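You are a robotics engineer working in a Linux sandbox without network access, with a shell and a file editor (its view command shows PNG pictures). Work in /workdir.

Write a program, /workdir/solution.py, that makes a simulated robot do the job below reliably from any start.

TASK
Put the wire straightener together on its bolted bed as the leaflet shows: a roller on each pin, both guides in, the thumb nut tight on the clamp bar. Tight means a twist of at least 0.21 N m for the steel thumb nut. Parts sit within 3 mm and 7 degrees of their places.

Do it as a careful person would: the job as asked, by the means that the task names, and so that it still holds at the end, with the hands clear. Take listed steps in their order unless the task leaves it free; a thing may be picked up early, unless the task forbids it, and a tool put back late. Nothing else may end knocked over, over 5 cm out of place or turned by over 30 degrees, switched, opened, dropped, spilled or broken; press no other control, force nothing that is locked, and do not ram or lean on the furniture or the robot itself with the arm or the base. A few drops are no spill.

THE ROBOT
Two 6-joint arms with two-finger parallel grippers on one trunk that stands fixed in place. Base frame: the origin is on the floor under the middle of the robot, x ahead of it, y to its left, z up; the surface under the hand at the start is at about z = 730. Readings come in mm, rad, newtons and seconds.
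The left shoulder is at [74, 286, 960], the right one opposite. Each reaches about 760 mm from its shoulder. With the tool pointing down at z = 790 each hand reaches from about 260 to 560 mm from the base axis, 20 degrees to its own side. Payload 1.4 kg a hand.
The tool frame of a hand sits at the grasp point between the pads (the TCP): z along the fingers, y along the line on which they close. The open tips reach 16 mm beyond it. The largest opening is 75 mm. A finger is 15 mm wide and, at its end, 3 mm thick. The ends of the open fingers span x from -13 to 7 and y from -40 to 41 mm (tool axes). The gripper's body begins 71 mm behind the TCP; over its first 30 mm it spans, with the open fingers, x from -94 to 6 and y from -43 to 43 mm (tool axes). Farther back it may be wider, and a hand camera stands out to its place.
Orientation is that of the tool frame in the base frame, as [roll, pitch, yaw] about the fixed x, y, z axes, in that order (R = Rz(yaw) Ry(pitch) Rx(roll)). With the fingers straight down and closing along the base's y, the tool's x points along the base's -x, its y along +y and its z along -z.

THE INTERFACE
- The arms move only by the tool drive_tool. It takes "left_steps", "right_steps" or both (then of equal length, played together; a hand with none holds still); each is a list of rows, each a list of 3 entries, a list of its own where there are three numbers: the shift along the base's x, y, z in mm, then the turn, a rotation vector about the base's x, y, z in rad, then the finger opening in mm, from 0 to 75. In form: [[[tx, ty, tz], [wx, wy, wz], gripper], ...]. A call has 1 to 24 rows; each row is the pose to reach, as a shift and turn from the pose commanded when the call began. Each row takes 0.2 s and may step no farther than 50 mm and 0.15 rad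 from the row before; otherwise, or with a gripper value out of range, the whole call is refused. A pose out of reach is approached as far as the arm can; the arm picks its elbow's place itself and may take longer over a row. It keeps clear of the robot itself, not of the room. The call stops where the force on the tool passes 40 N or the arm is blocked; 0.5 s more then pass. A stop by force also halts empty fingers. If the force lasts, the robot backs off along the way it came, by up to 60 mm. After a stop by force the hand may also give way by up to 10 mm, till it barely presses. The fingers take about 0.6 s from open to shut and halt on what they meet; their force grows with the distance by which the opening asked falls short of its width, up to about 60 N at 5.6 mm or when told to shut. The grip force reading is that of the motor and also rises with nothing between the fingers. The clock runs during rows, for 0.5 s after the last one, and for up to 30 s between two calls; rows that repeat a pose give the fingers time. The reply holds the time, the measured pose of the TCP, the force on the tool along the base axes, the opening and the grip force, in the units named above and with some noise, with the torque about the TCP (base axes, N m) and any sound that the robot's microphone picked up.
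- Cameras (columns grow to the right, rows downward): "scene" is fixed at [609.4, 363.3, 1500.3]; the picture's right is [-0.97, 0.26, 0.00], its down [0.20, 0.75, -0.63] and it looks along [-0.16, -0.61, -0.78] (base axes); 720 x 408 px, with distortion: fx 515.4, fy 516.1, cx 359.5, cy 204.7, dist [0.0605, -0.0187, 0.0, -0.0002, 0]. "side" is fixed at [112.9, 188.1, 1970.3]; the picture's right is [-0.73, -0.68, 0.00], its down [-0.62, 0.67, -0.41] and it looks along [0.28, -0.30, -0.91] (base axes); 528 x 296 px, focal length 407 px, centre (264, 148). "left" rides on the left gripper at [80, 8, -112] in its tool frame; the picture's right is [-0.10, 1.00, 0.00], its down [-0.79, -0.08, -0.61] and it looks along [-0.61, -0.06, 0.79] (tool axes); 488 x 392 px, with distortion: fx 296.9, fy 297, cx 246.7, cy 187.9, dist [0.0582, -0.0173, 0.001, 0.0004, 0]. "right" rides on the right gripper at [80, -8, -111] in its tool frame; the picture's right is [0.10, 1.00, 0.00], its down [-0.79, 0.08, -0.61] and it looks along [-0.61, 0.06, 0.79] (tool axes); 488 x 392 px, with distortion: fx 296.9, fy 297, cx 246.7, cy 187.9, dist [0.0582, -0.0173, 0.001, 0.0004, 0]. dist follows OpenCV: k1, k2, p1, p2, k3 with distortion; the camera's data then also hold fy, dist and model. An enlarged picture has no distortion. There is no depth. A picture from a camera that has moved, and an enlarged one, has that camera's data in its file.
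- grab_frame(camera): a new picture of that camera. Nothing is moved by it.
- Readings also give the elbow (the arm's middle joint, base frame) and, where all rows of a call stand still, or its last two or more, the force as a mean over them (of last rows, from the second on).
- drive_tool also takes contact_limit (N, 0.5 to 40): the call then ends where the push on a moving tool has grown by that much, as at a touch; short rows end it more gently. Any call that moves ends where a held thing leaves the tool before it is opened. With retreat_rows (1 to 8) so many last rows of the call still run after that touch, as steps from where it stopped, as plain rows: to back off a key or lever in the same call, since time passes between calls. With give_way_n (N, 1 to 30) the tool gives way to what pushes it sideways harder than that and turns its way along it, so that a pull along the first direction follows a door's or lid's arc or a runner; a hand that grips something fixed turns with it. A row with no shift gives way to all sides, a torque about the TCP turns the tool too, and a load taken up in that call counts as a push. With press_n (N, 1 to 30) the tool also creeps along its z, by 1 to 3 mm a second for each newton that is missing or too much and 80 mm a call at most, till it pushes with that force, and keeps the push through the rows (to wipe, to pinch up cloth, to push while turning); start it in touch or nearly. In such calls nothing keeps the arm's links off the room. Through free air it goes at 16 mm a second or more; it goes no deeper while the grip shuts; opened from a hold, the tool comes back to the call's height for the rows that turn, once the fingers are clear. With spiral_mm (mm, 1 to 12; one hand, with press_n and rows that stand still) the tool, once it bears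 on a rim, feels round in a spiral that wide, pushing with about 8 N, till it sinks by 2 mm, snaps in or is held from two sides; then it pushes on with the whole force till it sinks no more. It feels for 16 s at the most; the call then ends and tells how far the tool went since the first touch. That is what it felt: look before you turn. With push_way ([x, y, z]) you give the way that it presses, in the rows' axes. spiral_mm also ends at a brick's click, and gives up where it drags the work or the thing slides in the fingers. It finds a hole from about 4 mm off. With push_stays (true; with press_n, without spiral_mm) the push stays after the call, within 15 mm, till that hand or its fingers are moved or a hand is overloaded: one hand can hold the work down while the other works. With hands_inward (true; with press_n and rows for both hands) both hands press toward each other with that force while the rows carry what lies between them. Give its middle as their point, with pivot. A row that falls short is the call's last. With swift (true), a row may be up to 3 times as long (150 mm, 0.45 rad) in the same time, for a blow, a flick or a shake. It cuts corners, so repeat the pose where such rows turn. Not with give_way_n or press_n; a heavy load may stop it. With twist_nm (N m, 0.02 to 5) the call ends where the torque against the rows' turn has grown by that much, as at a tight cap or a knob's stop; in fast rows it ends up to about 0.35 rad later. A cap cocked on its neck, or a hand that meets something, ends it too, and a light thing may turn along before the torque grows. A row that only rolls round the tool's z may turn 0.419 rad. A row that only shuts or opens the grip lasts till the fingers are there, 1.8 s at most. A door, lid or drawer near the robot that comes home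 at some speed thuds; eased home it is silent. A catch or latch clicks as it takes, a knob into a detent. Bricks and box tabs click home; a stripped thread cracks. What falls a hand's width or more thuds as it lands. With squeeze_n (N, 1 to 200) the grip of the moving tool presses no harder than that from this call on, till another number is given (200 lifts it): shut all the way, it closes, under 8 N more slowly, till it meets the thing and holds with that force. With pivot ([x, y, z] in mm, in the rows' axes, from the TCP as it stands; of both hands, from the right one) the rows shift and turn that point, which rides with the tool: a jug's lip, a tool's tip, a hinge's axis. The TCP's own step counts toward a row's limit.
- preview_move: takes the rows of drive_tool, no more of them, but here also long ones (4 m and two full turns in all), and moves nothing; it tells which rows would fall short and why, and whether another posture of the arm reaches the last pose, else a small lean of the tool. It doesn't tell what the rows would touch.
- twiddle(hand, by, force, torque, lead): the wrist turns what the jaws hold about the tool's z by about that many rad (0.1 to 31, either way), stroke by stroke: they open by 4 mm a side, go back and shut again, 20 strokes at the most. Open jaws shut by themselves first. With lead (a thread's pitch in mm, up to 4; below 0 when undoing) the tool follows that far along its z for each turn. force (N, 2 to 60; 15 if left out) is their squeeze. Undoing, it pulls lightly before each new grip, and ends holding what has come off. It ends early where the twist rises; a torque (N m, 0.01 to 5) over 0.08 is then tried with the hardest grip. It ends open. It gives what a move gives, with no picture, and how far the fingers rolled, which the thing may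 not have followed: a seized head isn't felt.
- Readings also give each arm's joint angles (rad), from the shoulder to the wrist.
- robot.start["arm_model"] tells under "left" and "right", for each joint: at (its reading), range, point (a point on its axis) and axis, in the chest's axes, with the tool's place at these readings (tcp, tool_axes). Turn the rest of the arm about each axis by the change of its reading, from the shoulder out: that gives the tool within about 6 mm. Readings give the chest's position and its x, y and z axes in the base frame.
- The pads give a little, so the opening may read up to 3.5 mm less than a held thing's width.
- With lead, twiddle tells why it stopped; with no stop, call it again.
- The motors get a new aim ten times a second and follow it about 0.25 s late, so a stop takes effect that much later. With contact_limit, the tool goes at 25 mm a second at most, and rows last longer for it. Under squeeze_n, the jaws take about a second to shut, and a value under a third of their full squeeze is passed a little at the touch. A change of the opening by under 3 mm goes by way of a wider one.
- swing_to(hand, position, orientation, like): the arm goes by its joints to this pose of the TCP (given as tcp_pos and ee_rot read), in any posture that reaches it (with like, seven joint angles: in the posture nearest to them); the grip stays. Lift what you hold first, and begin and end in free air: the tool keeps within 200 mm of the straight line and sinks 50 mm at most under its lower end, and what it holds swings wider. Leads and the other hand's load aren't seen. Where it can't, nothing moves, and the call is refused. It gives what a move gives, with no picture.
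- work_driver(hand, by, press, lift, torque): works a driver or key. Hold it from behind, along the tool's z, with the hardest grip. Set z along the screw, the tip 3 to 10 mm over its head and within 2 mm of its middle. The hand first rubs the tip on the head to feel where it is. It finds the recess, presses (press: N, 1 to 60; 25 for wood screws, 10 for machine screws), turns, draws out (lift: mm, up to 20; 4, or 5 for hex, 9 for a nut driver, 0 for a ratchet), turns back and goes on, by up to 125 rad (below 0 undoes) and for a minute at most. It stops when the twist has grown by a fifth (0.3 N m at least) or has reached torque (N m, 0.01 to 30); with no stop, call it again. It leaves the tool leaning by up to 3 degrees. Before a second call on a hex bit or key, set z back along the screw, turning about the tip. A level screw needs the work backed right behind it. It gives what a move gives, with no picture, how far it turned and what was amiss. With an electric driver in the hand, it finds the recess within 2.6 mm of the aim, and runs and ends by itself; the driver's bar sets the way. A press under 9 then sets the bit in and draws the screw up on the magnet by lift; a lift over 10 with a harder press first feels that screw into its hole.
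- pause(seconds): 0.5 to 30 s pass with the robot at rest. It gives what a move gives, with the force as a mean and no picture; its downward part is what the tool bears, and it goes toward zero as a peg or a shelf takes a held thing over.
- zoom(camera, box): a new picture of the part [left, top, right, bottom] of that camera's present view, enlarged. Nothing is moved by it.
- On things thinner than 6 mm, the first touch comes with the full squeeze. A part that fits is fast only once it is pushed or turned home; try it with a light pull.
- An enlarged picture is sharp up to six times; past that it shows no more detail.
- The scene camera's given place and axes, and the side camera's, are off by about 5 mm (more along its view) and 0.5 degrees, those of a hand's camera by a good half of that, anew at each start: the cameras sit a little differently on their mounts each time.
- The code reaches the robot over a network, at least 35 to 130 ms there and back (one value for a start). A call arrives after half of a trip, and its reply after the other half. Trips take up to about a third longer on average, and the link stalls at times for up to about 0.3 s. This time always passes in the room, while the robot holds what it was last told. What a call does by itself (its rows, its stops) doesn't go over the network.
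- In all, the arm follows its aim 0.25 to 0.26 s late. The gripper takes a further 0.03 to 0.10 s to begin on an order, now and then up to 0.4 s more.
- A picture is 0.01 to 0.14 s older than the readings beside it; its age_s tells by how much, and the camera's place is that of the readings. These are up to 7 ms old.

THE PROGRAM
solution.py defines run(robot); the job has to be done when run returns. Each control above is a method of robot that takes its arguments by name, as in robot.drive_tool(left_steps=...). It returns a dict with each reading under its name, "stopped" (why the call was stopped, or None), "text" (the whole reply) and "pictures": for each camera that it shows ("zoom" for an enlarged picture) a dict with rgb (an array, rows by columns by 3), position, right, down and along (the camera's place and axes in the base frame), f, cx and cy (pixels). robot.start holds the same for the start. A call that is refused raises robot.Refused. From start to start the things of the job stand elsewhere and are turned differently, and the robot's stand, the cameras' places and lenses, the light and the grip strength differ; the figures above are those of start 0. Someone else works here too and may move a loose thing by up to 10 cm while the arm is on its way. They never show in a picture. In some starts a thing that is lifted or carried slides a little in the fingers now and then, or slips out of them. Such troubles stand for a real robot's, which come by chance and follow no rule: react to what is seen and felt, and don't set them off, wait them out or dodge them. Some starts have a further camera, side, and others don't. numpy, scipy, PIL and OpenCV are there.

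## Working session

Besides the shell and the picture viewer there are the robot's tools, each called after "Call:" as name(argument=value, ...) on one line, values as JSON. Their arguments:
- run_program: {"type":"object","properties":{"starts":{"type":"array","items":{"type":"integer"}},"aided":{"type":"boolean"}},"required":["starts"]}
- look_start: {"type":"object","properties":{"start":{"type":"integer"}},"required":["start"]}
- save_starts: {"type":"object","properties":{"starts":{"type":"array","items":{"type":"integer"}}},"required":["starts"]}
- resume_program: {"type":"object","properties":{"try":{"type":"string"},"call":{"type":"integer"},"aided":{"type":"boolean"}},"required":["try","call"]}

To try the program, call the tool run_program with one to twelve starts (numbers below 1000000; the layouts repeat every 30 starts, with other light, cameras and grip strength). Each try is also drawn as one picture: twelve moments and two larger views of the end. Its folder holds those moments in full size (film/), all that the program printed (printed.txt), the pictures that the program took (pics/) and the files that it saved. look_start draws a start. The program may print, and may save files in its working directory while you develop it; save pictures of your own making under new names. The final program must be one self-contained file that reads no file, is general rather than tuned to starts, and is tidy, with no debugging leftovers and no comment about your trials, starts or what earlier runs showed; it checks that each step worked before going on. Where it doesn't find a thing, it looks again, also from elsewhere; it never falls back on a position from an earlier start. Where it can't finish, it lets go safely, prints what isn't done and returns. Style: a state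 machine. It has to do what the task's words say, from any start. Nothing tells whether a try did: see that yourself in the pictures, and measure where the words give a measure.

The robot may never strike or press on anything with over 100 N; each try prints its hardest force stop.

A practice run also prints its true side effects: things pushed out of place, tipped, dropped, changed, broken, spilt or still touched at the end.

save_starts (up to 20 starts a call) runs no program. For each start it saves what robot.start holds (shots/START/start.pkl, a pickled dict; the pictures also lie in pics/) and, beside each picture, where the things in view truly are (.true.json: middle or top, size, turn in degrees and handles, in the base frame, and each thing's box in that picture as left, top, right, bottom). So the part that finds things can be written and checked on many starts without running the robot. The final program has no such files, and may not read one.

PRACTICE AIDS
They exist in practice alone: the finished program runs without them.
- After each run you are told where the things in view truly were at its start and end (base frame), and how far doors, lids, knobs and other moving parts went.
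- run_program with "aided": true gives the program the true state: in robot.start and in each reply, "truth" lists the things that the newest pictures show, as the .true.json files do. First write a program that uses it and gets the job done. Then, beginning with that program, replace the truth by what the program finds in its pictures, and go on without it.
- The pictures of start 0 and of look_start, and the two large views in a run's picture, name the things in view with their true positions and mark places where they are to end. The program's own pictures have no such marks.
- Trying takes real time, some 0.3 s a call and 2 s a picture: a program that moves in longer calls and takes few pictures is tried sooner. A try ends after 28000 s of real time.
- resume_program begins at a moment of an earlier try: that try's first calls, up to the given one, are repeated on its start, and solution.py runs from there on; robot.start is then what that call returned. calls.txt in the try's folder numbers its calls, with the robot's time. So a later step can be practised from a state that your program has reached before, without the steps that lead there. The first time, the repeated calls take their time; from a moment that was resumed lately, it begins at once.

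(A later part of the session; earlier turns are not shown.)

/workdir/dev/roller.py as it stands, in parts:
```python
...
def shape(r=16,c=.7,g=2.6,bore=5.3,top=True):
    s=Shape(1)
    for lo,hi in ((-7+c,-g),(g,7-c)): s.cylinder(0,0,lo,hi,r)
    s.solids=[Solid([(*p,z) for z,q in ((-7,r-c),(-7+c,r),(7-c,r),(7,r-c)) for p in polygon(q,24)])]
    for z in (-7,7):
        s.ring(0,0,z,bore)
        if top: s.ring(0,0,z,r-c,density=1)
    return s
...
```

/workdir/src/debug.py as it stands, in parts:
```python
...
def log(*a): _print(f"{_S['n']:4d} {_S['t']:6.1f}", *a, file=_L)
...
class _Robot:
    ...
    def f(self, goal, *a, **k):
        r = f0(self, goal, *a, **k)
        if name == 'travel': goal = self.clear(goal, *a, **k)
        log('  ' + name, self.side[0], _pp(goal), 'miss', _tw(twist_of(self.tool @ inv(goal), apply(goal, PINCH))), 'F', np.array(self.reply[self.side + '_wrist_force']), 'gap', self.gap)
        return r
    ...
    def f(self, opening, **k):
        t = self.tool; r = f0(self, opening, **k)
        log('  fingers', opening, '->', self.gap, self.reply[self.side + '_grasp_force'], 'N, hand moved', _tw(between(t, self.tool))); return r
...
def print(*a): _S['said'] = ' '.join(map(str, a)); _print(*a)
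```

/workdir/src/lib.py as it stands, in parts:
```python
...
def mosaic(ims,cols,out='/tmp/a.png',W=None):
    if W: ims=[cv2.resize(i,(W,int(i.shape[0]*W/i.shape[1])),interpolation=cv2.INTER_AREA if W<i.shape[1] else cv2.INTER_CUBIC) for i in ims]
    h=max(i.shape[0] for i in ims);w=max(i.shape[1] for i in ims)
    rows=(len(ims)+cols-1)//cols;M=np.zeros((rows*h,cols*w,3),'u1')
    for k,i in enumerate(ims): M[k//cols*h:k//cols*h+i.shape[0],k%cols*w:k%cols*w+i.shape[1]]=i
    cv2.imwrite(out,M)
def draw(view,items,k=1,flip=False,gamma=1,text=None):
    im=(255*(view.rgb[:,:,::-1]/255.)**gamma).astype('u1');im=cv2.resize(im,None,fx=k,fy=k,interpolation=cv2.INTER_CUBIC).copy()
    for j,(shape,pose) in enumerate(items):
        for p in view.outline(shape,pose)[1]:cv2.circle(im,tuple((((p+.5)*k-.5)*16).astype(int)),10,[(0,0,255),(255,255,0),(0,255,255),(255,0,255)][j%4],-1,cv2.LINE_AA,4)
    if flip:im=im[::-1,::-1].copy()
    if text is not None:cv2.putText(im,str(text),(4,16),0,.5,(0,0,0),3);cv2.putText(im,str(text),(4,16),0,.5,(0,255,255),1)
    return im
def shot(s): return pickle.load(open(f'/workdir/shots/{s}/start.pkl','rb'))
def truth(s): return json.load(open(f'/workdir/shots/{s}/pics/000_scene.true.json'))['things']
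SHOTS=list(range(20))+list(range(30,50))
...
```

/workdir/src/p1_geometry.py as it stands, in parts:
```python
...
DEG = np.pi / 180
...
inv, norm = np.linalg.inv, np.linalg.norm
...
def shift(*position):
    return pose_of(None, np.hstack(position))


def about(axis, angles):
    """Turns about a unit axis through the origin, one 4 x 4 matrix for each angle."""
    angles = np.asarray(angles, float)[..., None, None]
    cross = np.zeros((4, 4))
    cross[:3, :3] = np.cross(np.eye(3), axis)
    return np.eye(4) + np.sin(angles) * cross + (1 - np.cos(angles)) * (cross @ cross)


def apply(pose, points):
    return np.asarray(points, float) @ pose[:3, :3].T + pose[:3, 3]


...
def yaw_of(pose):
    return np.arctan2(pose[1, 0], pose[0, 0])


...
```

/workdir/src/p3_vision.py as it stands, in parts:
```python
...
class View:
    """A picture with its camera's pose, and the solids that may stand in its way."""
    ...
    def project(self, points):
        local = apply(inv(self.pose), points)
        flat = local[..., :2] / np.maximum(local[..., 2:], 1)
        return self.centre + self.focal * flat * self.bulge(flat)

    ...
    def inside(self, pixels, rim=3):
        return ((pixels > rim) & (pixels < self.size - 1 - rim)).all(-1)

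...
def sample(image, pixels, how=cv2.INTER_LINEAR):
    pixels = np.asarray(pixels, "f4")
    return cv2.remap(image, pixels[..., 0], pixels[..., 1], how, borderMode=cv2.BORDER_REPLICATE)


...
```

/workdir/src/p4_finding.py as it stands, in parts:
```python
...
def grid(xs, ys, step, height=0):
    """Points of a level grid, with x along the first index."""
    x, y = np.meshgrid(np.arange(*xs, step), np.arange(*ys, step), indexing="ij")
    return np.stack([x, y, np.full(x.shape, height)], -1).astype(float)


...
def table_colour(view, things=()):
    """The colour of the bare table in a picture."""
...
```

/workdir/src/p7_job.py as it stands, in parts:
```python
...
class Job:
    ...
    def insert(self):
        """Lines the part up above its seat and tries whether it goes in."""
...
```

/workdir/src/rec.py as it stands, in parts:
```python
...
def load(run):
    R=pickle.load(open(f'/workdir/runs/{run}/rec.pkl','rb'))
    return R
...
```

```bash
cd /workdir; sed -n 431,850p src/p7*.py; cat dev/leaf.py
```

```text
        seat = self.next_seat
        if not self.unsearched:
            self.setbacks[seat] += 3
            raise Setback(f"no {seat.kind.name} is to be seen")
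        spot = self.unsearched.pop(0)
        self.plan = Plan(arm=self.nearest_arm(spot))
        if self.look_down(self.plan.arm, spot, 0, 130):
            found = self.finds([self.hand_view(self.plan.arm)], [seat.kind], fallen=True)
            self.leads = sift(found, self.things, 0.5, 1)
        return State.CHOOSE

    def confirm(self):
        """Looks at a lead from two sides, to see whether a missing part is there and how it lies."""
        lead = self.leads.pop(0)
        arm, solids, views = self.nearest_arm(lead.at), BED.solids + self.solids(), []
        self.plan = Plan(arm=arm)
        for azimuth in (-35, 35):
            if not self.look_down(arm, lead.at, azimuth, 70):
                return State.CHOOSE
            points = lead.at + (30 + max(lead.kind.size) / 2) * np.array([X, -X, Y, -Y])
            views.append(self.hand_view(arm, points).behind(solids))
        kinds = self.missing([ROLLER, NUT]) if lead.kind in (ROLLER, NUT) else [lead.kind]
        found = [thing for kind in kinds for thing in closer_look(views, kind, lead, solids)]
        for thing in sift(found, self.things)[:1]:
            thing.top_unknown = thing.kind is GUIDE and not upright(thing.pose)
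            self.loose.append(thing)
        return State.CHOOSE

    def find_top(self):
        """Tells the ends of a fallen guide apart by its hole, which lies nearer the top."""
        guide = next(thing for thing in self.loose if thing.top_unknown)
        arm = self.nearest_arm(guide.at)
        self.plan = Plan(arm=arm, thing=guide)
        outward = np.arctan2(*(guide.at - arm.shoulder[:3, 3])[1::-1])
        flat = abs(guide.pose[2, 0]) > 0.7
        azimuth = 0 if flat else np.clip(wrap(yaw_of(guide.pose) - outward, np.pi) / DEG, -70, 70)
        for tilt in (5, 15) if flat else (25, 15):
            self.overlook(arm, guide.at, azimuth, tilt, distance=55)
            lead = hole_lead(self.sight_thing(arm, guide, 14), guide.pose)
            if abs(lead) > 0.04:
                guide.pose = guide.pose @ about(X, np.pi * (lead < 0))
                guide.top_unknown = False
                return State.CHOOSE
        raise Setback("the guide's hole does not show")

    def choose(self):
        """Picks the next step: for a part, an arm and a grip, and if need be a stopover."""
        seat = self.next_seat
        if seat is None:
            return State.INSPECT
        if seat.thing:
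            self.plan = Plan(arm=self.plan.arm, thing=seat.thing, seat=seat)
            return State.TIGHTEN if seat.checked else State.CHECK
        self.leads = [lead for lead in self.leads if self.missing([lead.kind])
                      and not any(overlap(lead, thing) for thing in self.loose)]
        things = [thing for thing in self.loose if thing.kind is seat.kind]
        if self.leads:
            return State.CONFIRM
        if not things:
            return State.SEARCH
        if any(thing.top_unknown for thing in things):
            return State.FIND_TOP
        in_the_way = [thing for thing in things if on_bed(thing.at)]
        plans = self.plans_for(in_the_way, seat) or self.plans_for(things, seat)
        if not plans or self.setbacks[seat] > MOST_SETBACKS:
            self.loose = [thing for thing in self.loose if thing not in things]
            raise Setback(f"no {seat.kind.name} can be brought to its place")
        self.plan = min(plans, key=lambda plan: plan.cost + 0.7 * (plan.arm is not self.plan.arm))
        self.setbacks[seat] += self.plan.seat is not seat
        return State.APPROACH

    def plans_for(self, things, seat):
        """The ways to bring one of these things to a seat: straight, or else by a stopover."""
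        pairs = [(thing, self.obstacles(thing)) for thing in things]
        plans = [best_plan(pick_choices([arm], thing, solids), thing, seat, solids)
                 for thing, solids in pairs if upright(thing.pose) for arm in self.arms]
        for thing, solids in pairs if not any(plan.arm for plan in plans) else ():
            choices = (pick_choices(self.arms, thing, solids, rough=upright(thing.pose))
                       or pick_choices(self.arms, thing, solids, rough=True))
            plans.append(stopover_plan(choices, self.arms, thing, seat, solids, self.room))
        return [plan for plan in plans if plan.arm]

    # ---- the states: taking a part

    def approach(self):
        """Brings the hand over the part and finds the part with the hand's camera."""
        arm, thing = self.plan.arm, self.plan.thing
        tool = thing.pose @ self.plan.grip
        back = (CARRY_HEIGHT - apply(tool, FINGERTIP)[:, 2].min()) / -tool[2, 2]
        back *= 1 if tool[2, 0] < 0.2 else 0.5
        self.bring(arm, tool @ shift(0, 0, -back), self.plan.width + PICK_ROOM)
        before = thing.pose
        self.sight_thing(arm, thing, 14)
        change = between(before, thing.pose)
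        if norm(change[:2]) > 8 or norm(change[3:]) > 12 * DEG:
            self.setbacks[self.next_seat] += 0.3
            thing.pose = shift(0, 0, -change[2]) @ thing.pose
            return State.CHOOSE
        return State.GRASP

    def grasp(self):
        """Looks again from just above the part, takes it and lifts it."""
        arm, thing, grip = self.plan.arm, self.plan.thing, self.plan.grip
        bite = thing.corners[:, 2].max() - apply(thing.pose @ grip, FINGERTIP)[:, 2].min()
        arm.glide(shift(0, 0, bite + 6) @ thing.pose @ grip, 20)
        self.sight_thing(arm, thing, 5)
        tool = thing.pose @ grip
        arm.settle(shift(0, 0, bite + 2) @ tool, apply(tool, PINCH), 1.8)
        arm.settle(tool, apply(tool, PINCH), 1.3, 8, 2)
        if apply(arm.tool, PINCH)[2] > apply(tool, PINCH)[2] + 5:
            self.loose.remove(thing)
            raise Setback(f"the hand does not get down to the {thing.kind.name}")
        self.taken_with, self.hold = arm.tool, inv(arm.tool) @ thing.pose
        self.hold = shift(0, -self.hold[1, 3], 0) @ self.hold
        arm.set_fingers(0, squeeze_n=60)
        self.loose.remove(thing)
        if not self.holding(arm):
            raise Setback(f"the fingers missed the {thing.kind.name}")
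        arm.load = apply(self.hold, thing.kind.corners)
        if thing.kind is PIN:
            arm.glide(shift(0, 0, 18) @ tool, 5, 0, False)
        arm.glide(arm.clear(tool, self.room), 20, 0)
        return State.CARRY

    def carry(self):
        """Takes the part over its seat or its stopover."""
        arm, seat = self.plan.arm, self.plan.seat
        if not self.holding(arm):
            raise Setback(f"the {seat.kind.name} slipped out")
        if seat.kind is NUT and seat in self.seats:
            self.plan.goal = self.plan.goal @ about(Z, self.sweep(arm, self.plan.goal, self.plan.grip)[1])
        arm.travel(self.goal_tool(0), self.room)
        if seat not in self.seats:
            return State.SET_DOWN
        self.sight_bed(arm)
        self.touch = None
        self.probe = Search({BLOCK: (0.7, 6), ROLLER: 0.6}.get(seat.kind, 1.2))
        return State.INSERT

    def set_down(self):
        """Sets the part down on the table, to take it again with another grip."""
        arm, thing = self.plan.arm, self.plan.thing
        self.sight_hold(arm)
        if self.hold_changed():
            return self.replan(None)
        arm.glide(self.goal_tool(-8), 20)
        arm.trace([self.goal_tool(-8), self.goal_tool(3)])
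        thing.pose = self.plan.seat.pose
        self.loose.append(thing)
        self.let_go(arm, self.plan.width + 2 * RELEASE_ROOM, thing.kind.bite + 6)
        return State.CHOOSE if self.setbacks[self.next_seat] <= MOST_SETBACKS else State.FINISH

    # ---- the states: fitting a part

    def insert(self):
        """Lines the part up above its seat and tries whether it goes in."""
        arm, seat = self.plan.arm, self.plan.seat
        self.sight_hold(arm)
        if self.hold_changed():
            arm.glide(arm.clear(arm.tool, self.room), 20)
            return self.replan(seat)
        if self.touch is None:
            self.draw_hold_nearer(arm, self.farness[arm, seat.kind])
        else:
            self.learn_from_miss(arm)
        if self.probe.misses >= MOST_MISSES:
            raise Setback(f"the {seat.kind.name} does not go in")
        arm.glide(self.goal_tool(-13), 12)
        view = self.sight_bed(arm)
        if seat.host:
            self.sight_host(view, seat)
        if arm.links_for(self.goal_tool(0))[1] > LONGEST_SPAN:
            raise Setback(f"the {seat.kind.name}'s place is out of this hand's reach")
        aim = self.probe.aim
        arm.glide(self.goal_tool(-8, aim), 4)
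        arm.glide(self.goal_tool(-3, aim), 4)
        arm.trace([self.goal_tool(-3, aim), self.goal_tool(7.5, aim)])
        depth, needed = self.sight_depth(arm), 2.5
        if 2 < depth < 4.8 and seat.kind is not NUT:
            arm.trace([self.goal_tool(7.5, aim), self.goal_tool(11.5, aim)])
            depth, needed = self.sight_depth(arm), depth + 1.5
        if depth > needed:
            return {BAR: State.LOWER_BAR, NUT: State.THREAD}.get(seat.kind, State.LOWER)
        arm.glide(self.goal_tool(-14, aim), 8)
        return State.INSERT

    def lower(self):
        """Takes the part on down, and sees that it has gone along."""
        arm, seat = self.plan.arm, self.plan.seat
        aside = self.eased_aside(arm)
        arm.trace([self.goal_tool(7, aside), self.goal_tool(seat.depth + 2.5, aside)], 3)
        if self.sight_depth(arm) > seat.depth / 2 + 1:
            return State.RELEASE
        arm.glide(self.goal_tool(-14, aside), 4)
        return State.INSERT

    def lower_bar(self):
        """Takes the bar down the stud, and turns it a little where it comes to rest on a lug."""
        arm = self.plan.arm
        aside, stud = self.eased_aside(arm), self.plan.seat.mouth

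        def turned(angle, depth):
            return motion(np.r_[0, 0, 0, Z * angle * DEG], stud) @ self.goal_tool(depth, aside)

        last = turned(0, 7)
        for angle in (0, 2.5, -2.5, 5, -5):
            arm.trace([last, turned(angle, 17), turned(angle, 26.5)], 3)
            last = turned(angle, 26.5)
            if self.sight_depth(arm) > 21.3:
                arm.trace([last, turned(0, 27.5)])
                return State.RELEASE
        raise Setback("the clamp bar does not go between the lugs")

    def thread(self):
        """Starts the nut on the stud's thread."""
        arm = self.plan.arm
        grip = inv(self.hold)
        pose = self.goal_tool(8.5, self.eased_aside(arm)) @ self.hold
        arm.trace([arm.tool, pose @ grip])
        self.swing(arm, pose, grip, 0, self.sweep(arm, pose, grip)[0], shut=True)
        return State.RELEASE

    def release(self):
        """Lets go of the part in its seat and draws the hand back."""
        seat, thing = self.plan.seat, self.plan.thing
        if not self.holding(self.plan.arm):
            raise Setback(f"the {seat.kind.name} slipped out")
        seat.thing, thing.pose = thing, seat.place
        self.let_go(self.plan.arm, self.plan.width + RELEASE_ROOM, seat.kind.bite + 4)
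        return State.CHECK

    def check(self):
        """Looks whether the part sits in its place."""
        arm, seat, thing = self.plan.arm, self.plan.seat, self.plan.seat.thing
        found = self.examine(arm, seat)
        off = between(seat.place, found.pose)
        if seated(seat, found):
            if seat.kind is NUT:
                thing.pose = shift(STUD, found.pose[2, 3])
            seat.checked = True
            for each in self.arms:
                each.shunned = []
            return State.CHOOSE
        if found.support > 0.4 and seat.kind is BLOCK and abs(off[0]) < 2 and off[2] < 8 \
                and self.setbacks[seat] < MOST_SETBACKS:
            self.setbacks[seat] += 0.5
            thing.pose = found.pose
            return State.SHOVE
        seat.thing = None
        if found.support < 0.5:
            raise Setback(f"the {seat.kind.name} is not in its place")
        self.note_setback()
        thing.pose = found.pose
        self.loose.append(thing)
        return State.CHOOSE

    def shove(self):
        """With shut fingers, pushes the block off the end guide on which one end of it rests."""
        seat, block = self.plan.seat, self.plan.seat.thing
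        downhill = Y * np.sign(block.pose[1, 2])
        tools = facing(*np.array(list(itertools.product(AZIMUTHS, TILTS))).T)
        fingers = np.einsum("nij,pj->npi", tools[:, :3, :3], hand_points(0))
        fingers[..., 2] -= fingers[..., 2].min(1, keepdims=True)
        lead = (fingers @ downhill).max(1, where=fingers[..., 2] < 12, initial=-99)
        tools[:, :3, 3] = seat.pose[:3, 3] - downhill * (BLOCK.size[0] / 2 + lead[:, None])
        tools[:, 0, 3] -= tools[:, 0, :3] @ FINGERTIP[:2].mean(0)
        tools[:, 2, 3] = END_GUIDE_TOP + 4.5 - (tools[:, 2, :3] @ FINGERTIP.T).min(1)
        starts, ends = shift(downhill * (block.at @ downhill - 9)) @ tools, shift(downhill * 11) @ tools
        costs = np.array([effort(arm, starts, 0, self.obstacles(), 20) + strain(arm, ends)
                          + 2 * (arm is not self.plan.arm) for arm in self.arms])
        if np.isinf(costs.min()):
            raise Setback("the slide block rests on an end guide")
        which, best = np.unravel_index(costs.argmin(), costs.shape)
        arm, start, end = self.arms[which], starts[best], ends[best]
        self.plan.arm = arm
        self.bring(arm, start, 0.0)
        arm.glide(shift(0, 0, 22) @ start)
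        self.sight_bed(arm)
        arm.settle(start, apply(start, PINCH), 1.5, 6, 2)
        arm.trace([start, end])
        arm.trace([end, shift(downhill * -8) @ tools[best]], 4)
        block.pose = seat.place
        self.let_go(arm, 0, 15)
        arm.set_fingers(75)
        return State.CHECK

    # ---- the states: the thumb nut

    def sweep(self, arm, pose, grip):
        """The least and the most that the nut can be turned from a pose with one grip on it."""
        turns = np.arange(-140, 141, 5) * DEG
        solids = self.obstacles(next(seat.thing for seat in self.seats if seat.kind is NUT))
        cost = effort(arm, pose @ about(Z, turns) @ grip, NUT_OPENING + 3, solids, 8)
        blocked, best = np.r_[-1, np.flatnonzero(cost > 7), len(turns)], cost.argmin()
        if cost[best] > 7:
            return 0.0, 0.0
        return turns[blocked[blocked < best].max() + 1], turns[blocked[blocked > best].min() - 1]

    def swing(self, arm, pose, grip, start, end, shut):
        """Takes the hand round the stud from one turn to another; if shut, down the thread too.
        Gives the twist with which the nut bears against that."""
        turns = start + (end - start) * eased(rows_needed(np.r_[0, 0, 0, 0, 0, end - start], 1, 0.14))
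        arm.follow([shift(0, 0, shut * THREAD_PITCH * (turn - start) / (2 * np.pi))
                    @ pose @ about(Z, turn) @ grip for turn in turns], 2 if shut else 1, not shut)
        force = self.room.base[:3, :3] @ arm.reply[arm.side + "_wrist_force"]
        return arm.reply[arm.side + "_moment"][2] + np.cross(arm.tool[:3, 3] - pose[:3, 3], force)[2] / 1000

    def widest_sweep(self, seat):
        """The arm and the grip that turn the nut the farthest in a stroke, and that stroke."""
        found = []
        tools = next(grips(Thing(NUT, seat.pose)))[1][:len(TILTS)]
        for arm, tool, tilt in ((arm, *pair) for arm in self.arms for pair in zip(tools, TILTS)):
            grip = about(Z, np.arctan2(*(seat.mouth - arm.shoulder[:3, 3])[1::-1])) @ inv(seat.pose) @ tool
            low, high = self.sweep(arm, seat.pose, grip)
            found.append((high - low - 2 * abs(tilt) + 30 * DEG * (arm is self.plan.arm), arm, grip, low, high))
        return max(found, key=lambda sweep: sweep[0] if sweep[4] > sweep[3] else -np.inf)[1:]

    def tighten(self):
        """Runs the nut down stroke by stroke, and at the end by short steps until it is tight."""
        seat = self.next_seat
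        nut = seat.thing
        arm, grip, low, high = self.widest_sweep(seat)
        self.plan = Plan(0, arm, NUT.size[0], grip, seat.pose, nut, seat)
        self.bring(arm, nut.pose @ about(Z, high) @ grip, NUT_OPENING)
        arm.glide(shift(0, 0, 16) @ nut.pose @ about(Z, high) @ grip)
        self.sight_bed(arm)
        arm.settle(nut.pose @ about(Z, high) @ grip, nut.at, 2)
        drop, twists, rise = THREAD_PITCH * (high - low) / (2 * np.pi), [0.08], 0
        for stroke in range(int(14 / max(drop, 0.1))):
            if stroke % 3 == 0:
                self.sight_nut(arm, nut, 1 if stroke == 0 else 0.5)
            left = nut.at[2] - seat.pose[2, 3] - drop
            ready = nut.pose @ about(Z, high) @ grip
            if norm(twist_of(arm.tool @ inv(ready), nut.at)[:3]) > 3.2:
                arm.settle(ready, nut.at, 2)
            arm.set_fingers(0, squeeze_n=50)
            if not self.holding(arm):
                raise Setback("the fingers missed the thumb nut")
            steps = int((high - low) / (28 * DEG)) + 1 if left < 0.8 or rise > 0.15 else 1
            turns = np.linspace(high, low, steps + 1)
            for start, end in zip(turns, turns[1:]):
                twist = self.swing(arm, nut.pose, grip, start, end, shut=True)
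                last, rise = rise, twist - min(np.median(twists), 0.15)
                twists.append(twist)
                nut.pose = shift(0, 0, THREAD_PITCH * (end - start) / (2 * np.pi)) @ nut.pose
                if left < 2.5 and (rise > NUT_TWIST or min(last, rise) > NUT_HELD_TWIST):
                    self.tight, nut.pose = True, seat.pose
                    self.let_go(arm, NUT_OPENING, NUT.bite + 4)
                    return State.CHOOSE
            arm.set_fingers(NUT_OPENING)
            self.swing(arm, nut.pose, grip, low, high, shut=False)
        raise Setback("the thumb nut does not get tight")

    def sight_nut(self, arm, nut, trust):
        """Measures how far down the stud the nut is."""
        self.sight_bed(arm)
        view = self.hand_view(arm, nut.corners + 3 * Z).behind(self.solids(nut))
        found = fit(view, NUT.shape, nut.pose, spread(1.5, 2, 1, 1), (8, 5, 3, 2, 1.4, 1))
        if found.support > 0.5:
            nut.pose = shift(STUD, nut.at[2] + trust * (found.pose[2, 3] - nut.at[2]))

    # ---- the states: ending

    def inspect(self):
        """Looks over the finished straightener; its topmost parts vouch for those beneath."""
        arm = self.plan.arm
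        self.overlook(arm, RAIL_TOP * Z, 0)
        for seat in self.seats:
            if seat.kind in (ROLLER, GUIDE) and not seated(seat, self.examine(arm, seat)):
                seat.checked = False
                return State.CHOOSE
        return State.FINISH

    def recover(self):
        """Gets the hand clear after a setback: with its part to a stopover, or else empty."""
        arm, setbacks = self.plan.arm, self.setbacks[self.next_seat]
        if setbacks > MOST_SETBACKS + 4 or setbacks > MOST_SETBACKS and not (arm and len(arm.load)):
            return State.FINISH
        if self.room is None:
            return State.LOCATE
        if min(len(each.sightings) for each in self.arms) < 3:
            return State.CALIBRATE
        if arm and len(arm.load) and self.holding(arm):
            arm.glide(arm.clear(arm.tool, self.room), 12)
            return self.replan(None)
        if arm and arm.parked is None:
            if len(arm.load):
                self.plan.thing.pose = arm.tool @ self.hold
            self.let_go(arm, arm.opening or arm.gap + RELEASE_ROOM, 10)
        return State.SURVEY

    def finish(self):
        """Tells what is not done, and takes the hands clear."""
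        for seat in self.seats:
            if not seat.checked:
                print(f"Not done: a {seat.kind.name} is not in its place.")
        if not self.tight:
            print("Not done: the thumb nut is not tight.")
        for arm in self.arms if self.room else ():
            if arm.parked is None:
                self.let_go(arm, arm.opening or arm.gap + RELEASE_ROOM, 10)
                self.park(arm, arm.rests[-1])
        return State.DONE


def seated(seat, found):
    """Whether a fit has a part in its seat. The nut may still be up on its thread."""
    off = between(seat.place, found.pose)
    aside, height = (3.5, 11) if seat.kind is NUT else (2.8, 2.6)
    return (found.support > 0.42 and found.shown > 0.3 and norm(off[:2]) < aside
            and -2.8 < off[2] < height and norm(off[3:5]) < 2.5 * DEG)


def run(robot):
    Job(robot).work()
import sys;sys.path.insert(0,'/workdir/src')
from lib import *
B=pickle.load(open('/workdir/dev/beds.pkl','rb'))
ims=[]
for s in SHOTS:
    v=View(shot(s)['pictures']['scene']);v.pose=inv(B[s])@v.pose;v.table=table_colour(v);t=time.time();f=leaflet_foot(v)
    r=Room(-317,-429,f,np.eye(4),v);im=draw(v,[],1,text=s);c=r.leaflet.corners[[0,1,5,4]]
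    cv2.polylines(im,[v.project(c).astype(int)],True,(0,0,255),2)
    print(s,f[:,0],end='; ')
    if s<20:ims.append(im)
print(time.time()-t);mosaic(ims,4,W=400)
```

```bash
cd /workdir; cat src/p3*.py; cat src/lib.py; python3 dev/leaf.py
```

```text
# ---------------------------------------------------------------------------- pictures

class View:
    """A picture with its camera's pose, and the solids that may stand in its way."""

    def __init__(self, picture):
        self.rgb = picture["rgb"]
        self.size = np.array(self.rgb.shape[1::-1])
        self.focal = np.array([picture["f"], picture.get("fy", picture["f"])])
        self.centre = np.array([picture["cx"], picture["cy"]])
        self.lens = picture.get("dist", (0, 0))[:2]
        axes = np.transpose([picture[name] for name in ("right", "down", "along")])
        self.read_pose = pose_of(Rotation.from_matrix(axes).as_matrix(), picture["position"])
        self.pose = self.read_pose
        self.screens = []
        self.table = np.ones(3)
        self.fresh = 1.0                # how much each pixel may show a thing that has moved
        self.soft = softened(self.rgb)

    def excerpt(self, point, radius, scale):
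        """The part of the picture round a point, at no more than so many pixels to the mm."""
        part = copy.copy(self)
        factor = min(1, scale / self.scale(point))
        half = int(radius * self.scale(point) * factor) + 4
        corner = self.project(point) * factor - half
        smooth = cv2.GaussianBlur(self.rgb, (0, 0), max(0.1, 0.45 / factor - 0.3))
        part.rgb = cv2.warpAffine(smooth, np.c_[np.eye(2) * factor, -corner], (2 * half, 2 * half),
                                  borderMode=cv2.BORDER_REPLICATE)
        part.size, part.soft = np.array([2 * half, 2 * half]), softened(part.rgb)
        part.focal, part.centre = self.focal * factor, self.centre * factor - corner
        return part

    def seen_from(self, frame):
        """The same view, with its places given in another frame."""
        other = copy.copy(self)
        other.pose = inv(frame) @ self.pose
        other.screens = [solid.moved(inv(frame)) for solid in self.screens]
        return other

    def behind(self, solids):
        """The same view, with more solids standing in its way."""
        other = copy.copy(self)
        other.screens = self.screens + solids
        return other

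    @property
    def eye(self):
        return self.pose[:3, 3]

    def bulge(self, flat):
        square = np.minimum((flat ** 2).sum(-1, keepdims=True), 2)
        return 1 + square * (self.lens[0] + square * self.lens[1])

    def project(self, points):
        local = apply(inv(self.pose), points)
        flat = local[..., :2] / np.maximum(local[..., 2:], 1)
        return self.centre + self.focal * flat * self.bulge(flat)

    def ground(self, pixels, height=0):
        """Where the rays of these pixels come down to a height."""
        bent = (np.asarray(pixels) - self.centre) / self.focal
        flat = bent / self.bulge(bent / self.bulge(bent))
        rays = flat @ self.pose[:3, :2].T + self.pose[:3, 2]
        return self.eye + rays * (height - self.eye[2]) / np.minimum(rays[..., 2:], -1e-3)

    def inside(self, pixels, rim=3):
        return ((pixels > rim) & (pixels < self.size - 1 - rim)).all(-1)

    def scale(self, point):
        """Pixels to the millimetre at a point."""
        return self.focal[0] / max(10, (point - self.eye) @ self.pose[:3, 2])

    def box_round(self, points, most=6):
        """The box for an enlarged picture that shows all of these points."""
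        pixels = self.project(points)
        low, high = pixels.min(0), pixels.max(0)
        half = self.size / 2 * np.clip(((high - low) / self.size).max(), 1 / most, 1)
        middle = np.clip((low + high) / 2, half, self.size - half)
        return [int(round(value)) for value in (*(middle - half), *(middle + half))]

    def silhouette(self, corners):
        """A mask of the pixels that a body with these corners covers."""
        hull = cv2.convexHull(self.project(corners).astype("i4"))
        return cv2.fillConvexPoly(np.zeros(self.rgb.shape[:2], "f4"), hull, 1)

    def change_since(self, earlier):
        """How much, from 0 to 1, each pixel differs from an earlier picture of the same view."""
        return ramp(norm(self.soft - earlier.soft, axis=2), 0.02, 0.12)

    def outline(self, shape, pose, most=500):
        """A shape's visible edge points, their pixels and normals, and the share that shows."""
        rows = shape.edges(apply(inv(pose), self.eye))
        rows = rows[::max(1, len(rows) // most)]
        points = apply(pose, rows[:, :3])
        pixels = self.project(points)
        ways = self.project(points + 0.1 * rows[:, 3:] @ pose[:3, :3].T) - pixels
        normals = np.c_[-ways[:, 1], ways[:, 0]] / (norm(ways, axis=1, keepdims=True) + 1e-9)
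        seen = self.inside(pixels)
        seen[seen] = ~hidden(self.eye, points[seen], self.screens)
        return points[seen], pixels[seen], normals[seen], seen.mean()

    def edges_near(self, pixels, normals, reach):
        """Offsets along each normal at which the picture changes most, and how clearly."""
        offsets = np.arange(-reach - 1, reach + 1.01, 0.5)
        across = pixels[:, None] + offsets[:, None] * normals[:, None]
        along = np.c_[-normals[:, 1], normals[:, 0]][:, None]
        lines = [sample(self.soft, across + step * along, cv2.INTER_CUBIC) for step in (-1.5, 0, 1.5)]
        profile = sum(lines) / 3
        change = norm(profile[:, 2:] - profile[:, :-2], axis=2) / np.sqrt(3)
        askew = norm(lines[2] - lines[0], axis=2)[:, 2:-2] / np.sqrt(3) / 3
        before, here, after = change[:, :-2], change[:, 1:-1], change[:, 2:]
        fine = np.clip((before - after) / np.minimum(before - 2 * here + after, -1e-9), -1, 1)
        peak = np.where((here >= before) & (here > after), here, 0) ** 2
        clarity = peak / (peak + 0.012 ** 2) / (1 + (askew / (0.35 * here + 1e-6)) ** 4)
        return offsets[2:-2] + fine / 4, clarity

    def edge_maps(self, blur):
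        """For eight directions, how much more the picture changes that way than the others."""
        dx, dy = (cv2.Sobel(self.soft, -1, *order) for order in ((1, 0), (0, 1)))
        maps = np.array([np.minimum(norm(dx * np.cos(a) + dy * np.sin(a), axis=2), 0.35)
                         for a in np.arange(8) * np.pi / 8], "f4")
        return np.array([cv2.GaussianBlur(m, (0, 0), blur) for m in maps - maps.mean(0)])


def softened(rgb):
    return cv2.GaussianBlur(np.sqrt(rgb.astype("f4") / 255), (0, 0), 0.8)


def sample(image, pixels, how=cv2.INTER_LINEAR):
    pixels = np.asarray(pixels, "f4")
    return cv2.remap(image, pixels[..., 0], pixels[..., 1], how, borderMode=cv2.BORDER_REPLICATE)


@dataclass
class Fit:
    pose: np.ndarray
    support: float = 0.0        # the share of the visible edges that the picture bears out
    shown: float = 0.0          # the share of the edges that are in sight
    doubt: np.ndarray = field(default_factory=lambda: np.full(6, np.inf))
    evidence: float = 0.0       # how much distinct outline is borne out, less what is not


def fit(view, shape, guess, doubt, widths=(3, 2, 1.4, 1, 0.7), start=None, pivot=None):
    """Draws a shape's edges onto those of the picture. The pose is held to the guess as firmly
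    as the doubt (about the pivot) asks, and the search narrows through the widths (pixels)."""
    pose = guess if start is None else start
    anchor = guess[:3, 3] if pivot is None else pivot
    result = Fit(pose)
    for width in widths:
        points, pixels, normals, shown = view.outline(shape, pose)
        if len(points) < 12:
            return Fit(pose)
        offsets, clarity = view.edges_near(pixels, normals, np.ceil(3 * width))
        pivot = apply(pose @ inv(guess), anchor)
        local = apply(inv(view.pose), points)
        pull = np.c_[normals, -(normals * local[:, :2]).sum(1) / local[:, 2]]
        pull = (pull * view.focal[0] / local[:, 2:]) @ view.pose[:3, :3].T
        slopes = np.c_[pull, np.cross(points - pivot, pull)]
        strayed, step = twist_of(pose @ inv(guess), anchor), np.zeros(6)
        for _ in range(4):
            misses = (slopes @ step)[:, None] - offsets
            shares = clarity * np.exp(-0.5 * (misses / width) ** 2)
            total = shares.sum(1)
            trust = total / (total + 0.15)
            weights = trust * min(1, 80 / len(points)) / max(0.7, width / 2) ** 2
            miss = (shares * misses).sum(1) / (total + 1e-9)
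            stiffness = slopes.T @ (slopes * weights[:, None]) + np.diag(doubt ** -2.0)
            step -= np.linalg.solve(stiffness,
                                    slopes.T @ (weights * miss) + (strayed + step) / doubt ** 2)
        pose = motion(step, pivot) @ pose
        cells = np.unique(pixels // (2.5 * view.scale(pivot)) @ (1, 1e4), return_inverse=True)[1]
        evidence = ((trust - 0.35) / np.bincount(cells)[cells]).sum()
        result = Fit(pose, trust.mean(), shown, np.sqrt(np.diag(inv(stiffness))), evidence)
    return result


def likeliest(fits):
    """The first fit, which is the expected one, unless another explains clearly more."""
    best = max(fits, key=lambda found: found.evidence)
    return best if best.evidence > 1.25 * fits[0].evidence + 1 else fits[0]


def slide_scores(view, maps, shape, pose, reach):
    """How well a shape's edges match when the picture of it slides by up to reach pixels."""
    _, pixels, normals, _ = view.outline(shape, pose, 200)
    sectors = np.round(np.arctan2(normals[:, 1], normals[:, 0]) / np.pi * 8).astype(int) % 8
    scores = np.zeros((2 * reach + 1, 2 * reach + 1), "f4")
    for (u, v), sector in zip(pixels.round().astype(int), sectors):
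        scores += maps[sector, v:v + 2 * reach + 1, u:u + 2 * reach + 1]
    return scores / max(20, len(pixels))


def best_slides(view, maps, shape, poses, reach, count):
    """The best few distinct matches, as (score, pose, slide in pixels), among sliding poses."""
    maps = np.pad(maps, ((0, 0), (reach, reach), (reach, reach)))
    found = []
    for pose in poses:
        scores = slide_scores(view, maps, shape, pose, reach)
        rows, columns = np.nonzero(scores == maximum_filter(scores, 9))
        for i in np.argsort(-scores[rows, columns])[:count]:
            found.append((scores[rows[i], columns[i]], pose, np.array([columns[i], rows[i]]) - reach))
    kept = []
    for score, pose, slide in sorted(found, key=lambda match: -match[0]):
        if len(kept) < count and not any(
                norm(slide - near) < 4 and norm(between(pose, like)[3:]) < 14 * DEG
                for _, like, near in kept):
            kept.append((score, pose, slide))
    return kept


def find_camera(view, doubt, wide=False):
    """Corrects the view's pose by the edges of the bed, if they bear it out; gives the fit."""
    starts = [np.eye(4)]
    if wide:
        sight = -view.eye
        poses = [motion(np.r_[sight * farther, sight / norm(sight) * roll * DEG])
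                 for roll in range(-6, 7, 2) for farther in (-0.04, 0, 0.04)]
        for _, pose, slide in best_slides(view, view.edge_maps(2), BED, poses, 55, 2):
            starts.append(shift(view.pose[:3, :2] @ slide / view.scale(np.zeros(3))) @ pose)
    blur = max(3.0, view.scale(np.zeros(3)) * min(doubt[0], 1.2))
    widths = [*np.geomspace(blur, 2, 3), 1.4, 1, 0.7]
    best = max((fit(view, BED, np.eye(4), doubt, widths, start, view.eye) for start in starts),
               key=lambda found: found.support)
    if best.support > 0.5:
        view.pose = inv(best.pose) @ view.pose
    return best
"""dev only: load all source parts into one namespace"""
import glob,pickle,json,time,sys,os
for _f in sorted(glob.glob('/workdir/src/p[0-9]*.py')): exec(compile(open(_f).read(),_f,'exec'))
np.set_printoptions(precision=2,suppress=True,linewidth=170)
def mosaic(ims,cols,out='/tmp/a.png',W=None):
    if W: ims=[cv2.resize(i,(W,int(i.shape[0]*W/i.shape[1])),interpolation=cv2.INTER_AREA if W<i.shape[1] else cv2.INTER_CUBIC) for i in ims]
    h=max(i.shape[0] for i in ims);w=max(i.shape[1] for i in ims)
    rows=(len(ims)+cols-1)//cols;M=np.zeros((rows*h,cols*w,3),'u1')
    for k,i in enumerate(ims): M[k//cols*h:k//cols*h+i.shape[0],k%cols*w:k%cols*w+i.shape[1]]=i
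    cv2.imwrite(out,M)
def draw(view,items,k=1,flip=False,gamma=1,text=None):
    im=(255*(view.rgb[:,:,::-1]/255.)**gamma).astype('u1');im=cv2.resize(im,None,fx=k,fy=k,interpolation=cv2.INTER_CUBIC).copy()
    for j,(shape,pose) in enumerate(items):
        for p in view.outline(shape,pose)[1]:cv2.circle(im,tuple((((p+.5)*k-.5)*16).astype(int)),10,[(0,0,255),(255,255,0),(0,255,255),(255,0,255)][j%4],-1,cv2.LINE_AA,4)
    if flip:im=im[::-1,::-1].copy()
    if text is not None:cv2.putText(im,str(text),(4,16),0,.5,(0,0,0),3);cv2.putText(im,str(text),(4,16),0,.5,(0,255,255),1)
    return im
def shot(s): return pickle.load(open(f'/workdir/shots/{s}/start.pkl','rb'))
def truth(s): return json.load(open(f'/workdir/shots/{s}/pics/000_scene.true.json'))['things']
SHOTS=list(range(20))+list(range(30,50))
def readpose(r,h): return pose_of(Rotation.from_euler('xyz',r[h+'_ee_rot']).as_matrix(),r[h+'_tcp_pos'])
def plot(series,cols=3,size=(420,300),out='/tmp/a.png'):
    ims=[]
    for title,groups in series:
        im=np.full((size[1],size[0],3),255,'u1');al=np.vstack([np.c_[x,y] for x,y in groups]);lo,hi=al.min(0),al.max(0)+1e-9
        P=lambda p:(int(10+(p[0]-lo[0])/(hi[0]-lo[0])*(size[0]-20)),int(size[1]-10-(p[1]-lo[1])/(hi[1]-lo[1])*(size[1]-30)))
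        cv2.line(im,P((lo[0],0)),P((hi[0],0)),(200,200,200));cv2.line(im,P((0,lo[1])),P((0,hi[1])),(200,200,200))
        for g,(x,y) in enumerate(groups):
            for p in zip(x,y):cv2.circle(im,P(p),2,[(200,0,0),(0,0,220),(0,150,0),(0,140,200),(180,0,180),(0,0,0)][g%6],-1)
        cv2.putText(im,f'{title} x {lo[0]:.2f}..{hi[0]:.2f} y {lo[1]:.2f}..{hi[1]:.2f}',(4,14),0,.45,(0,0,0),1);ims.append(im)
    mosaic(ims,cols,out)
0 [165 185]; 1 [195 165]; 2 [110 185]; 3 [120 160]; 4 [160 210]; 5 [135 100]; 6 [190 165]; 7 [115 125]; 8 [235 180]; 9 [150 150]; 10 [235 175]; 11 [145 200]; 12 [140 205]; 13 [135 175]; 14 [200 165]; 15 [150 125]; 16 [150 180]; 17 [225 200]; 18 [150 150]; 19 [150 150]; 30 [165 185]; 31 [205 170]; 32 [110 190]; 33 [120 165]; 34 [155 205]; 35 [135 105]; 36 [190 160]; 37 [115 125]; 38 [235 180]; 39 [150 150]; 40 [235 170]; 41 [140 200]; 42 [145 200]; 43 [140 180]; 44 [200 160]; 45 [150 120]; 46 [160 180]; 47 [150 150]; 48 [205 220]; 49 [155 220]; 0.15851092338562012
```

View /tmp/a.png

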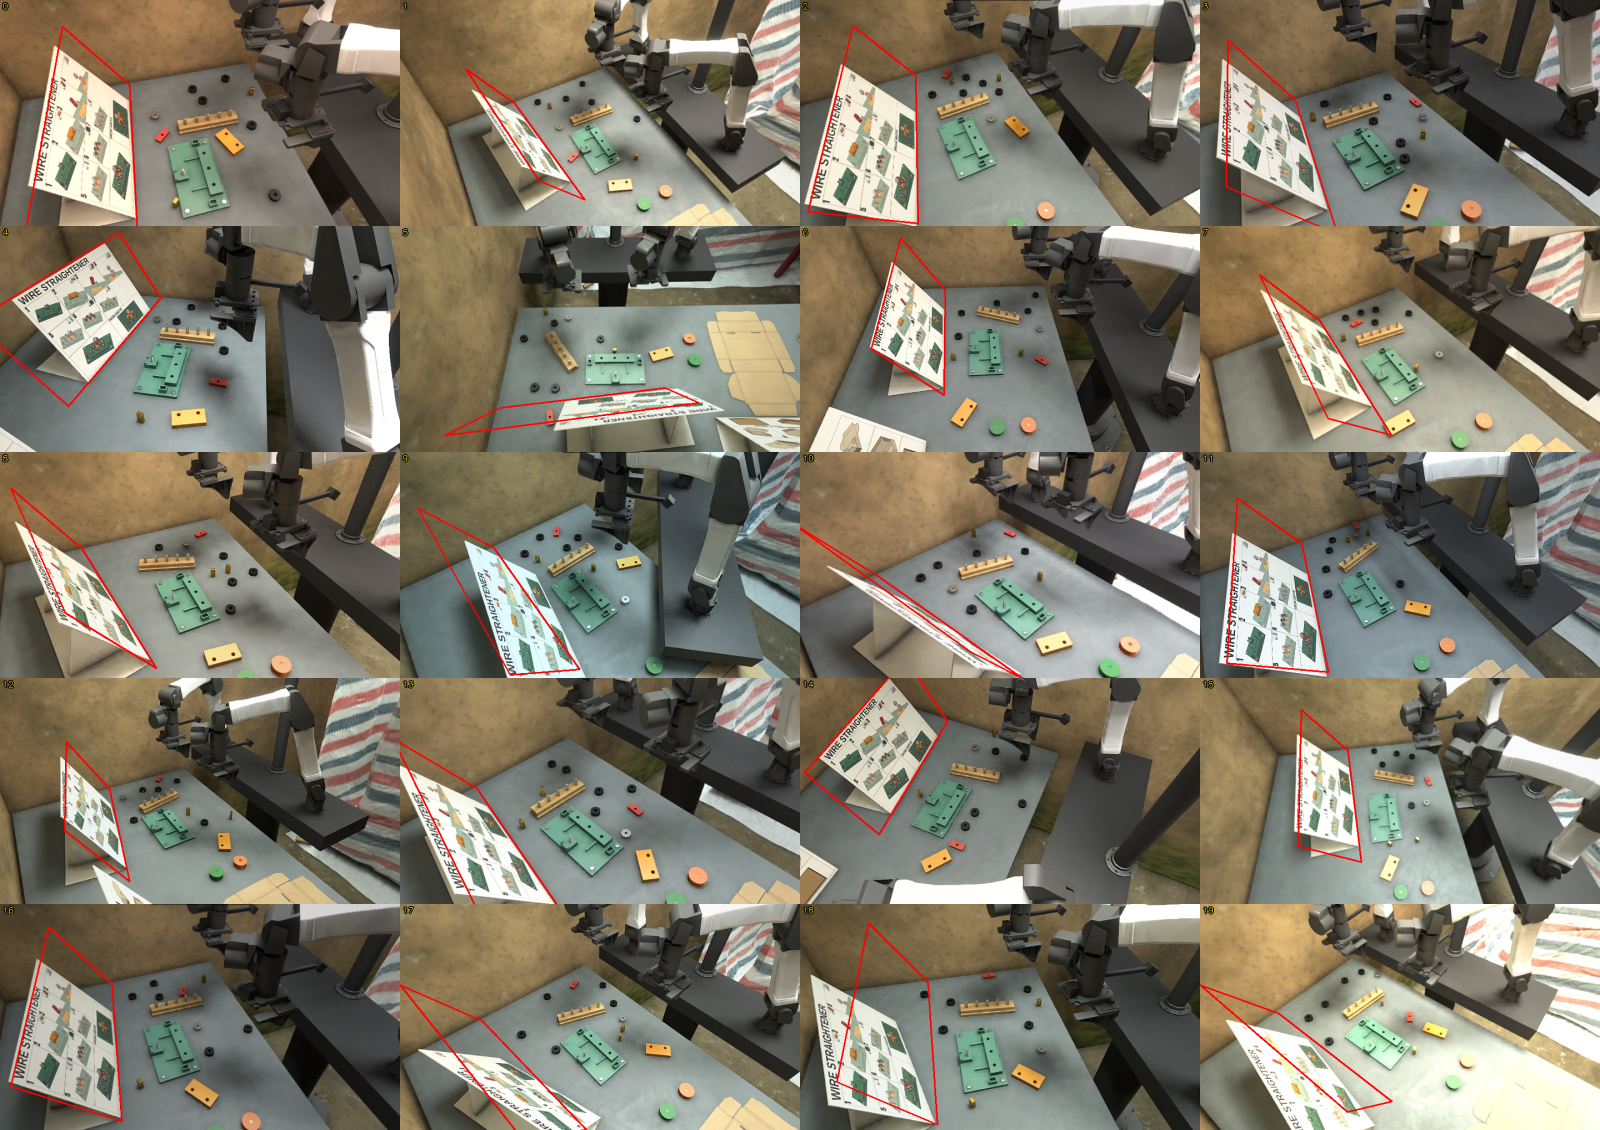

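```bash
cd /workdir; cat > /tmp/t.py <<'E'
import sys;sys.path.insert(0,'/workdir/src')
from lib import *
print(set(t['name'] for s in SHOTS for t in truth(s)))
print(truth(0)[0])
B=pickle.load(open('/workdir/dev/beds.pkl','rb'))
for s in range(20): print(s,B[s][:3,3],yaw_of(B[s])/DEG,[ (t['name'],t) for t in truth(s) if 'leaf' in t['name']])
E
python3 /tmp/t.py
```

```text
{'slide block', 'steel thumb nut', 'brown reel box right front ear', 'wire guide', 'pin rack', 'clamp bar', 'grooved roller', 'copper reel', 'axle pin'}
{'name': 'slide block', 'centre': [392.0, -102.0, 738.0], 'size': [90.0, 44.0, 16.0], 'yaw': -67.0, 'tilt': 0, 'foot_top_z': [730.0, 746.0], 'box': [387, 231, 440, 283]}
0 [519.19 -17.88 728.33] -0.2558408722727766 []
1 [473.19 -21.99 731.93] 0.5332793601579842 []
2 [520.38 -26.54 727.84] -0.09014304884381283 []
3 [520.13 -14.92 733.12] 0.05744579486371824 []
4 [526.62 -64.83 724.65] 0.10295776425771697 []
5 [560.64 -19.   732.2 ] 0.3804923383387089 []
6 [582.65 -22.99 732.21] 0.4118176982083872 []
7 [572.01 -29.66 737.55] 0.5408064284250221 []
8 [518.83 -64.38 727.78] 0.12439932273705293 []
9 [422.33 251.04 725.32] 44.89914708057182 []
10 [461.4  -16.16 735.8 ] -0.19345444111572804 []
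11 [479.68 -30.55 737.22] 0.29006832078263317 []
12 [531.91 -16.73 730.99] 0.2828271136312337 []
13 [563.21 -19.42 730.75] 0.16027737547003534 []
14 [579.27 -18.96 728.96] 0.10550154193178155 []
15 [557.37 -17.9  729.  ] -0.6572378785190169 []
16 [564.11 -81.86 723.19] -0.520304196045588 []
17 [524.79 -86.83 730.43] 0.3386374406069043 []
18 [570.09 -33.04 726.15] -0.07581831440842524 []
19 [481.63 -30.44 738.48] 0.46465348513244165 []
```

```bash
cd /workdir; cat > dev/leaf.py <<'E'
import sys;sys.path.insert(0,'/workdir/src')
from lib import *
B=pickle.load(open('/workdir/dev/beds.pkl','rb'))
LEAFLET = np.array([(0, -213, 0), (0, 213, 0), (150, 213, 261), (150, -213, 261)])
def find_leaflet(view):
    light = cv2.GaussianBlur(np.log(view.rgb.min(2) + 6.0).astype("f4"), (0, 0), 1.2)
    places = grid((90, 340), (-220, 140), 7).reshape(-1, 1, 3)
    best = (-np.inf,)
    for yaw in np.arange(-18, 19, 2) * DEG:
        starts = view.project(places + apply(about(Z, yaw), LEAFLET))
        ways = np.roll(starts, -1, 1) - starts
        normals = ways[..., ::-1] * (1, -1) / norm(ways, axis=-1, keepdims=True)
        normals *= np.sign((normals * (starts - starts.mean(1, keepdims=True))).sum((1, 2)))[:, None, None]
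        rim = np.hstack([starts + share * ways for share in np.arange(0.03, 1, 0.06)])
        outward = 3 * np.tile(normals, (1, rim.shape[1] // 4, 1))
        steps = sample(light, rim - outward) - sample(light, rim + outward)
        scores = (np.clip(steps, -0.2, 0.3) * view.inside(rim)).mean(1)
        best = max(best, (scores.max(), yaw, scores.argmax()))
    return shift(places[best[2], 0]) @ about(Z, best[1]),best[0]
ims=[]
for s in SHOTS:
    v=View(shot(s)['pictures']['scene']);v.pose=inv(B[s])@v.pose;v.table=table_colour(v);t=time.time();f,sc=find_leaflet(v)
    im=draw(v,[],1,text=s);c=apply(f,LEAFLET)
    cv2.polylines(im,[v.project(c).astype(int)],True,(0,0,255),2)
    print(s,f[:2,3],round(yaw_of(f)/DEG),round(float(sc),2),end='; ')
    if s<20:ims.append(im)
print(time.time()-t);mosaic(ims,4,W=400)
E
python3 dev/leaf.py
```

```text
0 [ 174. -136.] -4 0.28; 1 [ 188. -122.] 6 0.22; 2 [167. -17.] -14 0.28; 3 [ 146. -101.] -6 0.22; 4 [ 181. -115.] -10 0.3; 5 [104.  25.] 6 0.2; 6 [174. -59.] 4 0.28; 7 [ 118. -136.] -2 0.24; 8 [202. -52.] 10 0.22; 9 [111.  11.] -10 0.2; 10 [195. -45.] 12 0.22; 11 [188. -17.] -10 0.28; 12 [174. -87.] -10 0.26; 13 [ 160. -115.] -6 0.19; 14 [ 181. -108.] 6 0.28; 15 [139. -94.] 4 0.27; 16 [174. -38.] -4 0.27; 17 [202. -10.] 18 0.15; 18 [209. -17.] 16 0.28; 19 [195. -31.] -10 0.18; 30 [ 174. -136.] -4 0.22; 31 [ 188. -108.] 2 0.2; 32 [167. -17.] -14 0.3; 33 [ 146. -101.] -8 0.25; 34 [ 174. -108.] -8 0.16; 35 [111.  18.] 6 0.25; 36 [160. -59.] 8 0.15; 37 [ 118. -136.] -2 0.15; 38 [195. -31.] 10 0.17; 39 [111.   4.] -8 0.17; 40 [181. -24.] 14 0.19; 41 [188. -17.] -10 0.25; 42 [181. -80.] -10 0.18; 43 [ 160. -108.] -8 0.28; 44 [ 181. -108.] 6 0.29; 45 [ 139. -101.] 4 0.22; 46 [174. -38.] -4 0.3; 47 [202. -17.] 18 0.18; 48 [209. -17.]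 16 0.22; 49 [202. -24.] -12 0.3; 0.12037801742553711
```

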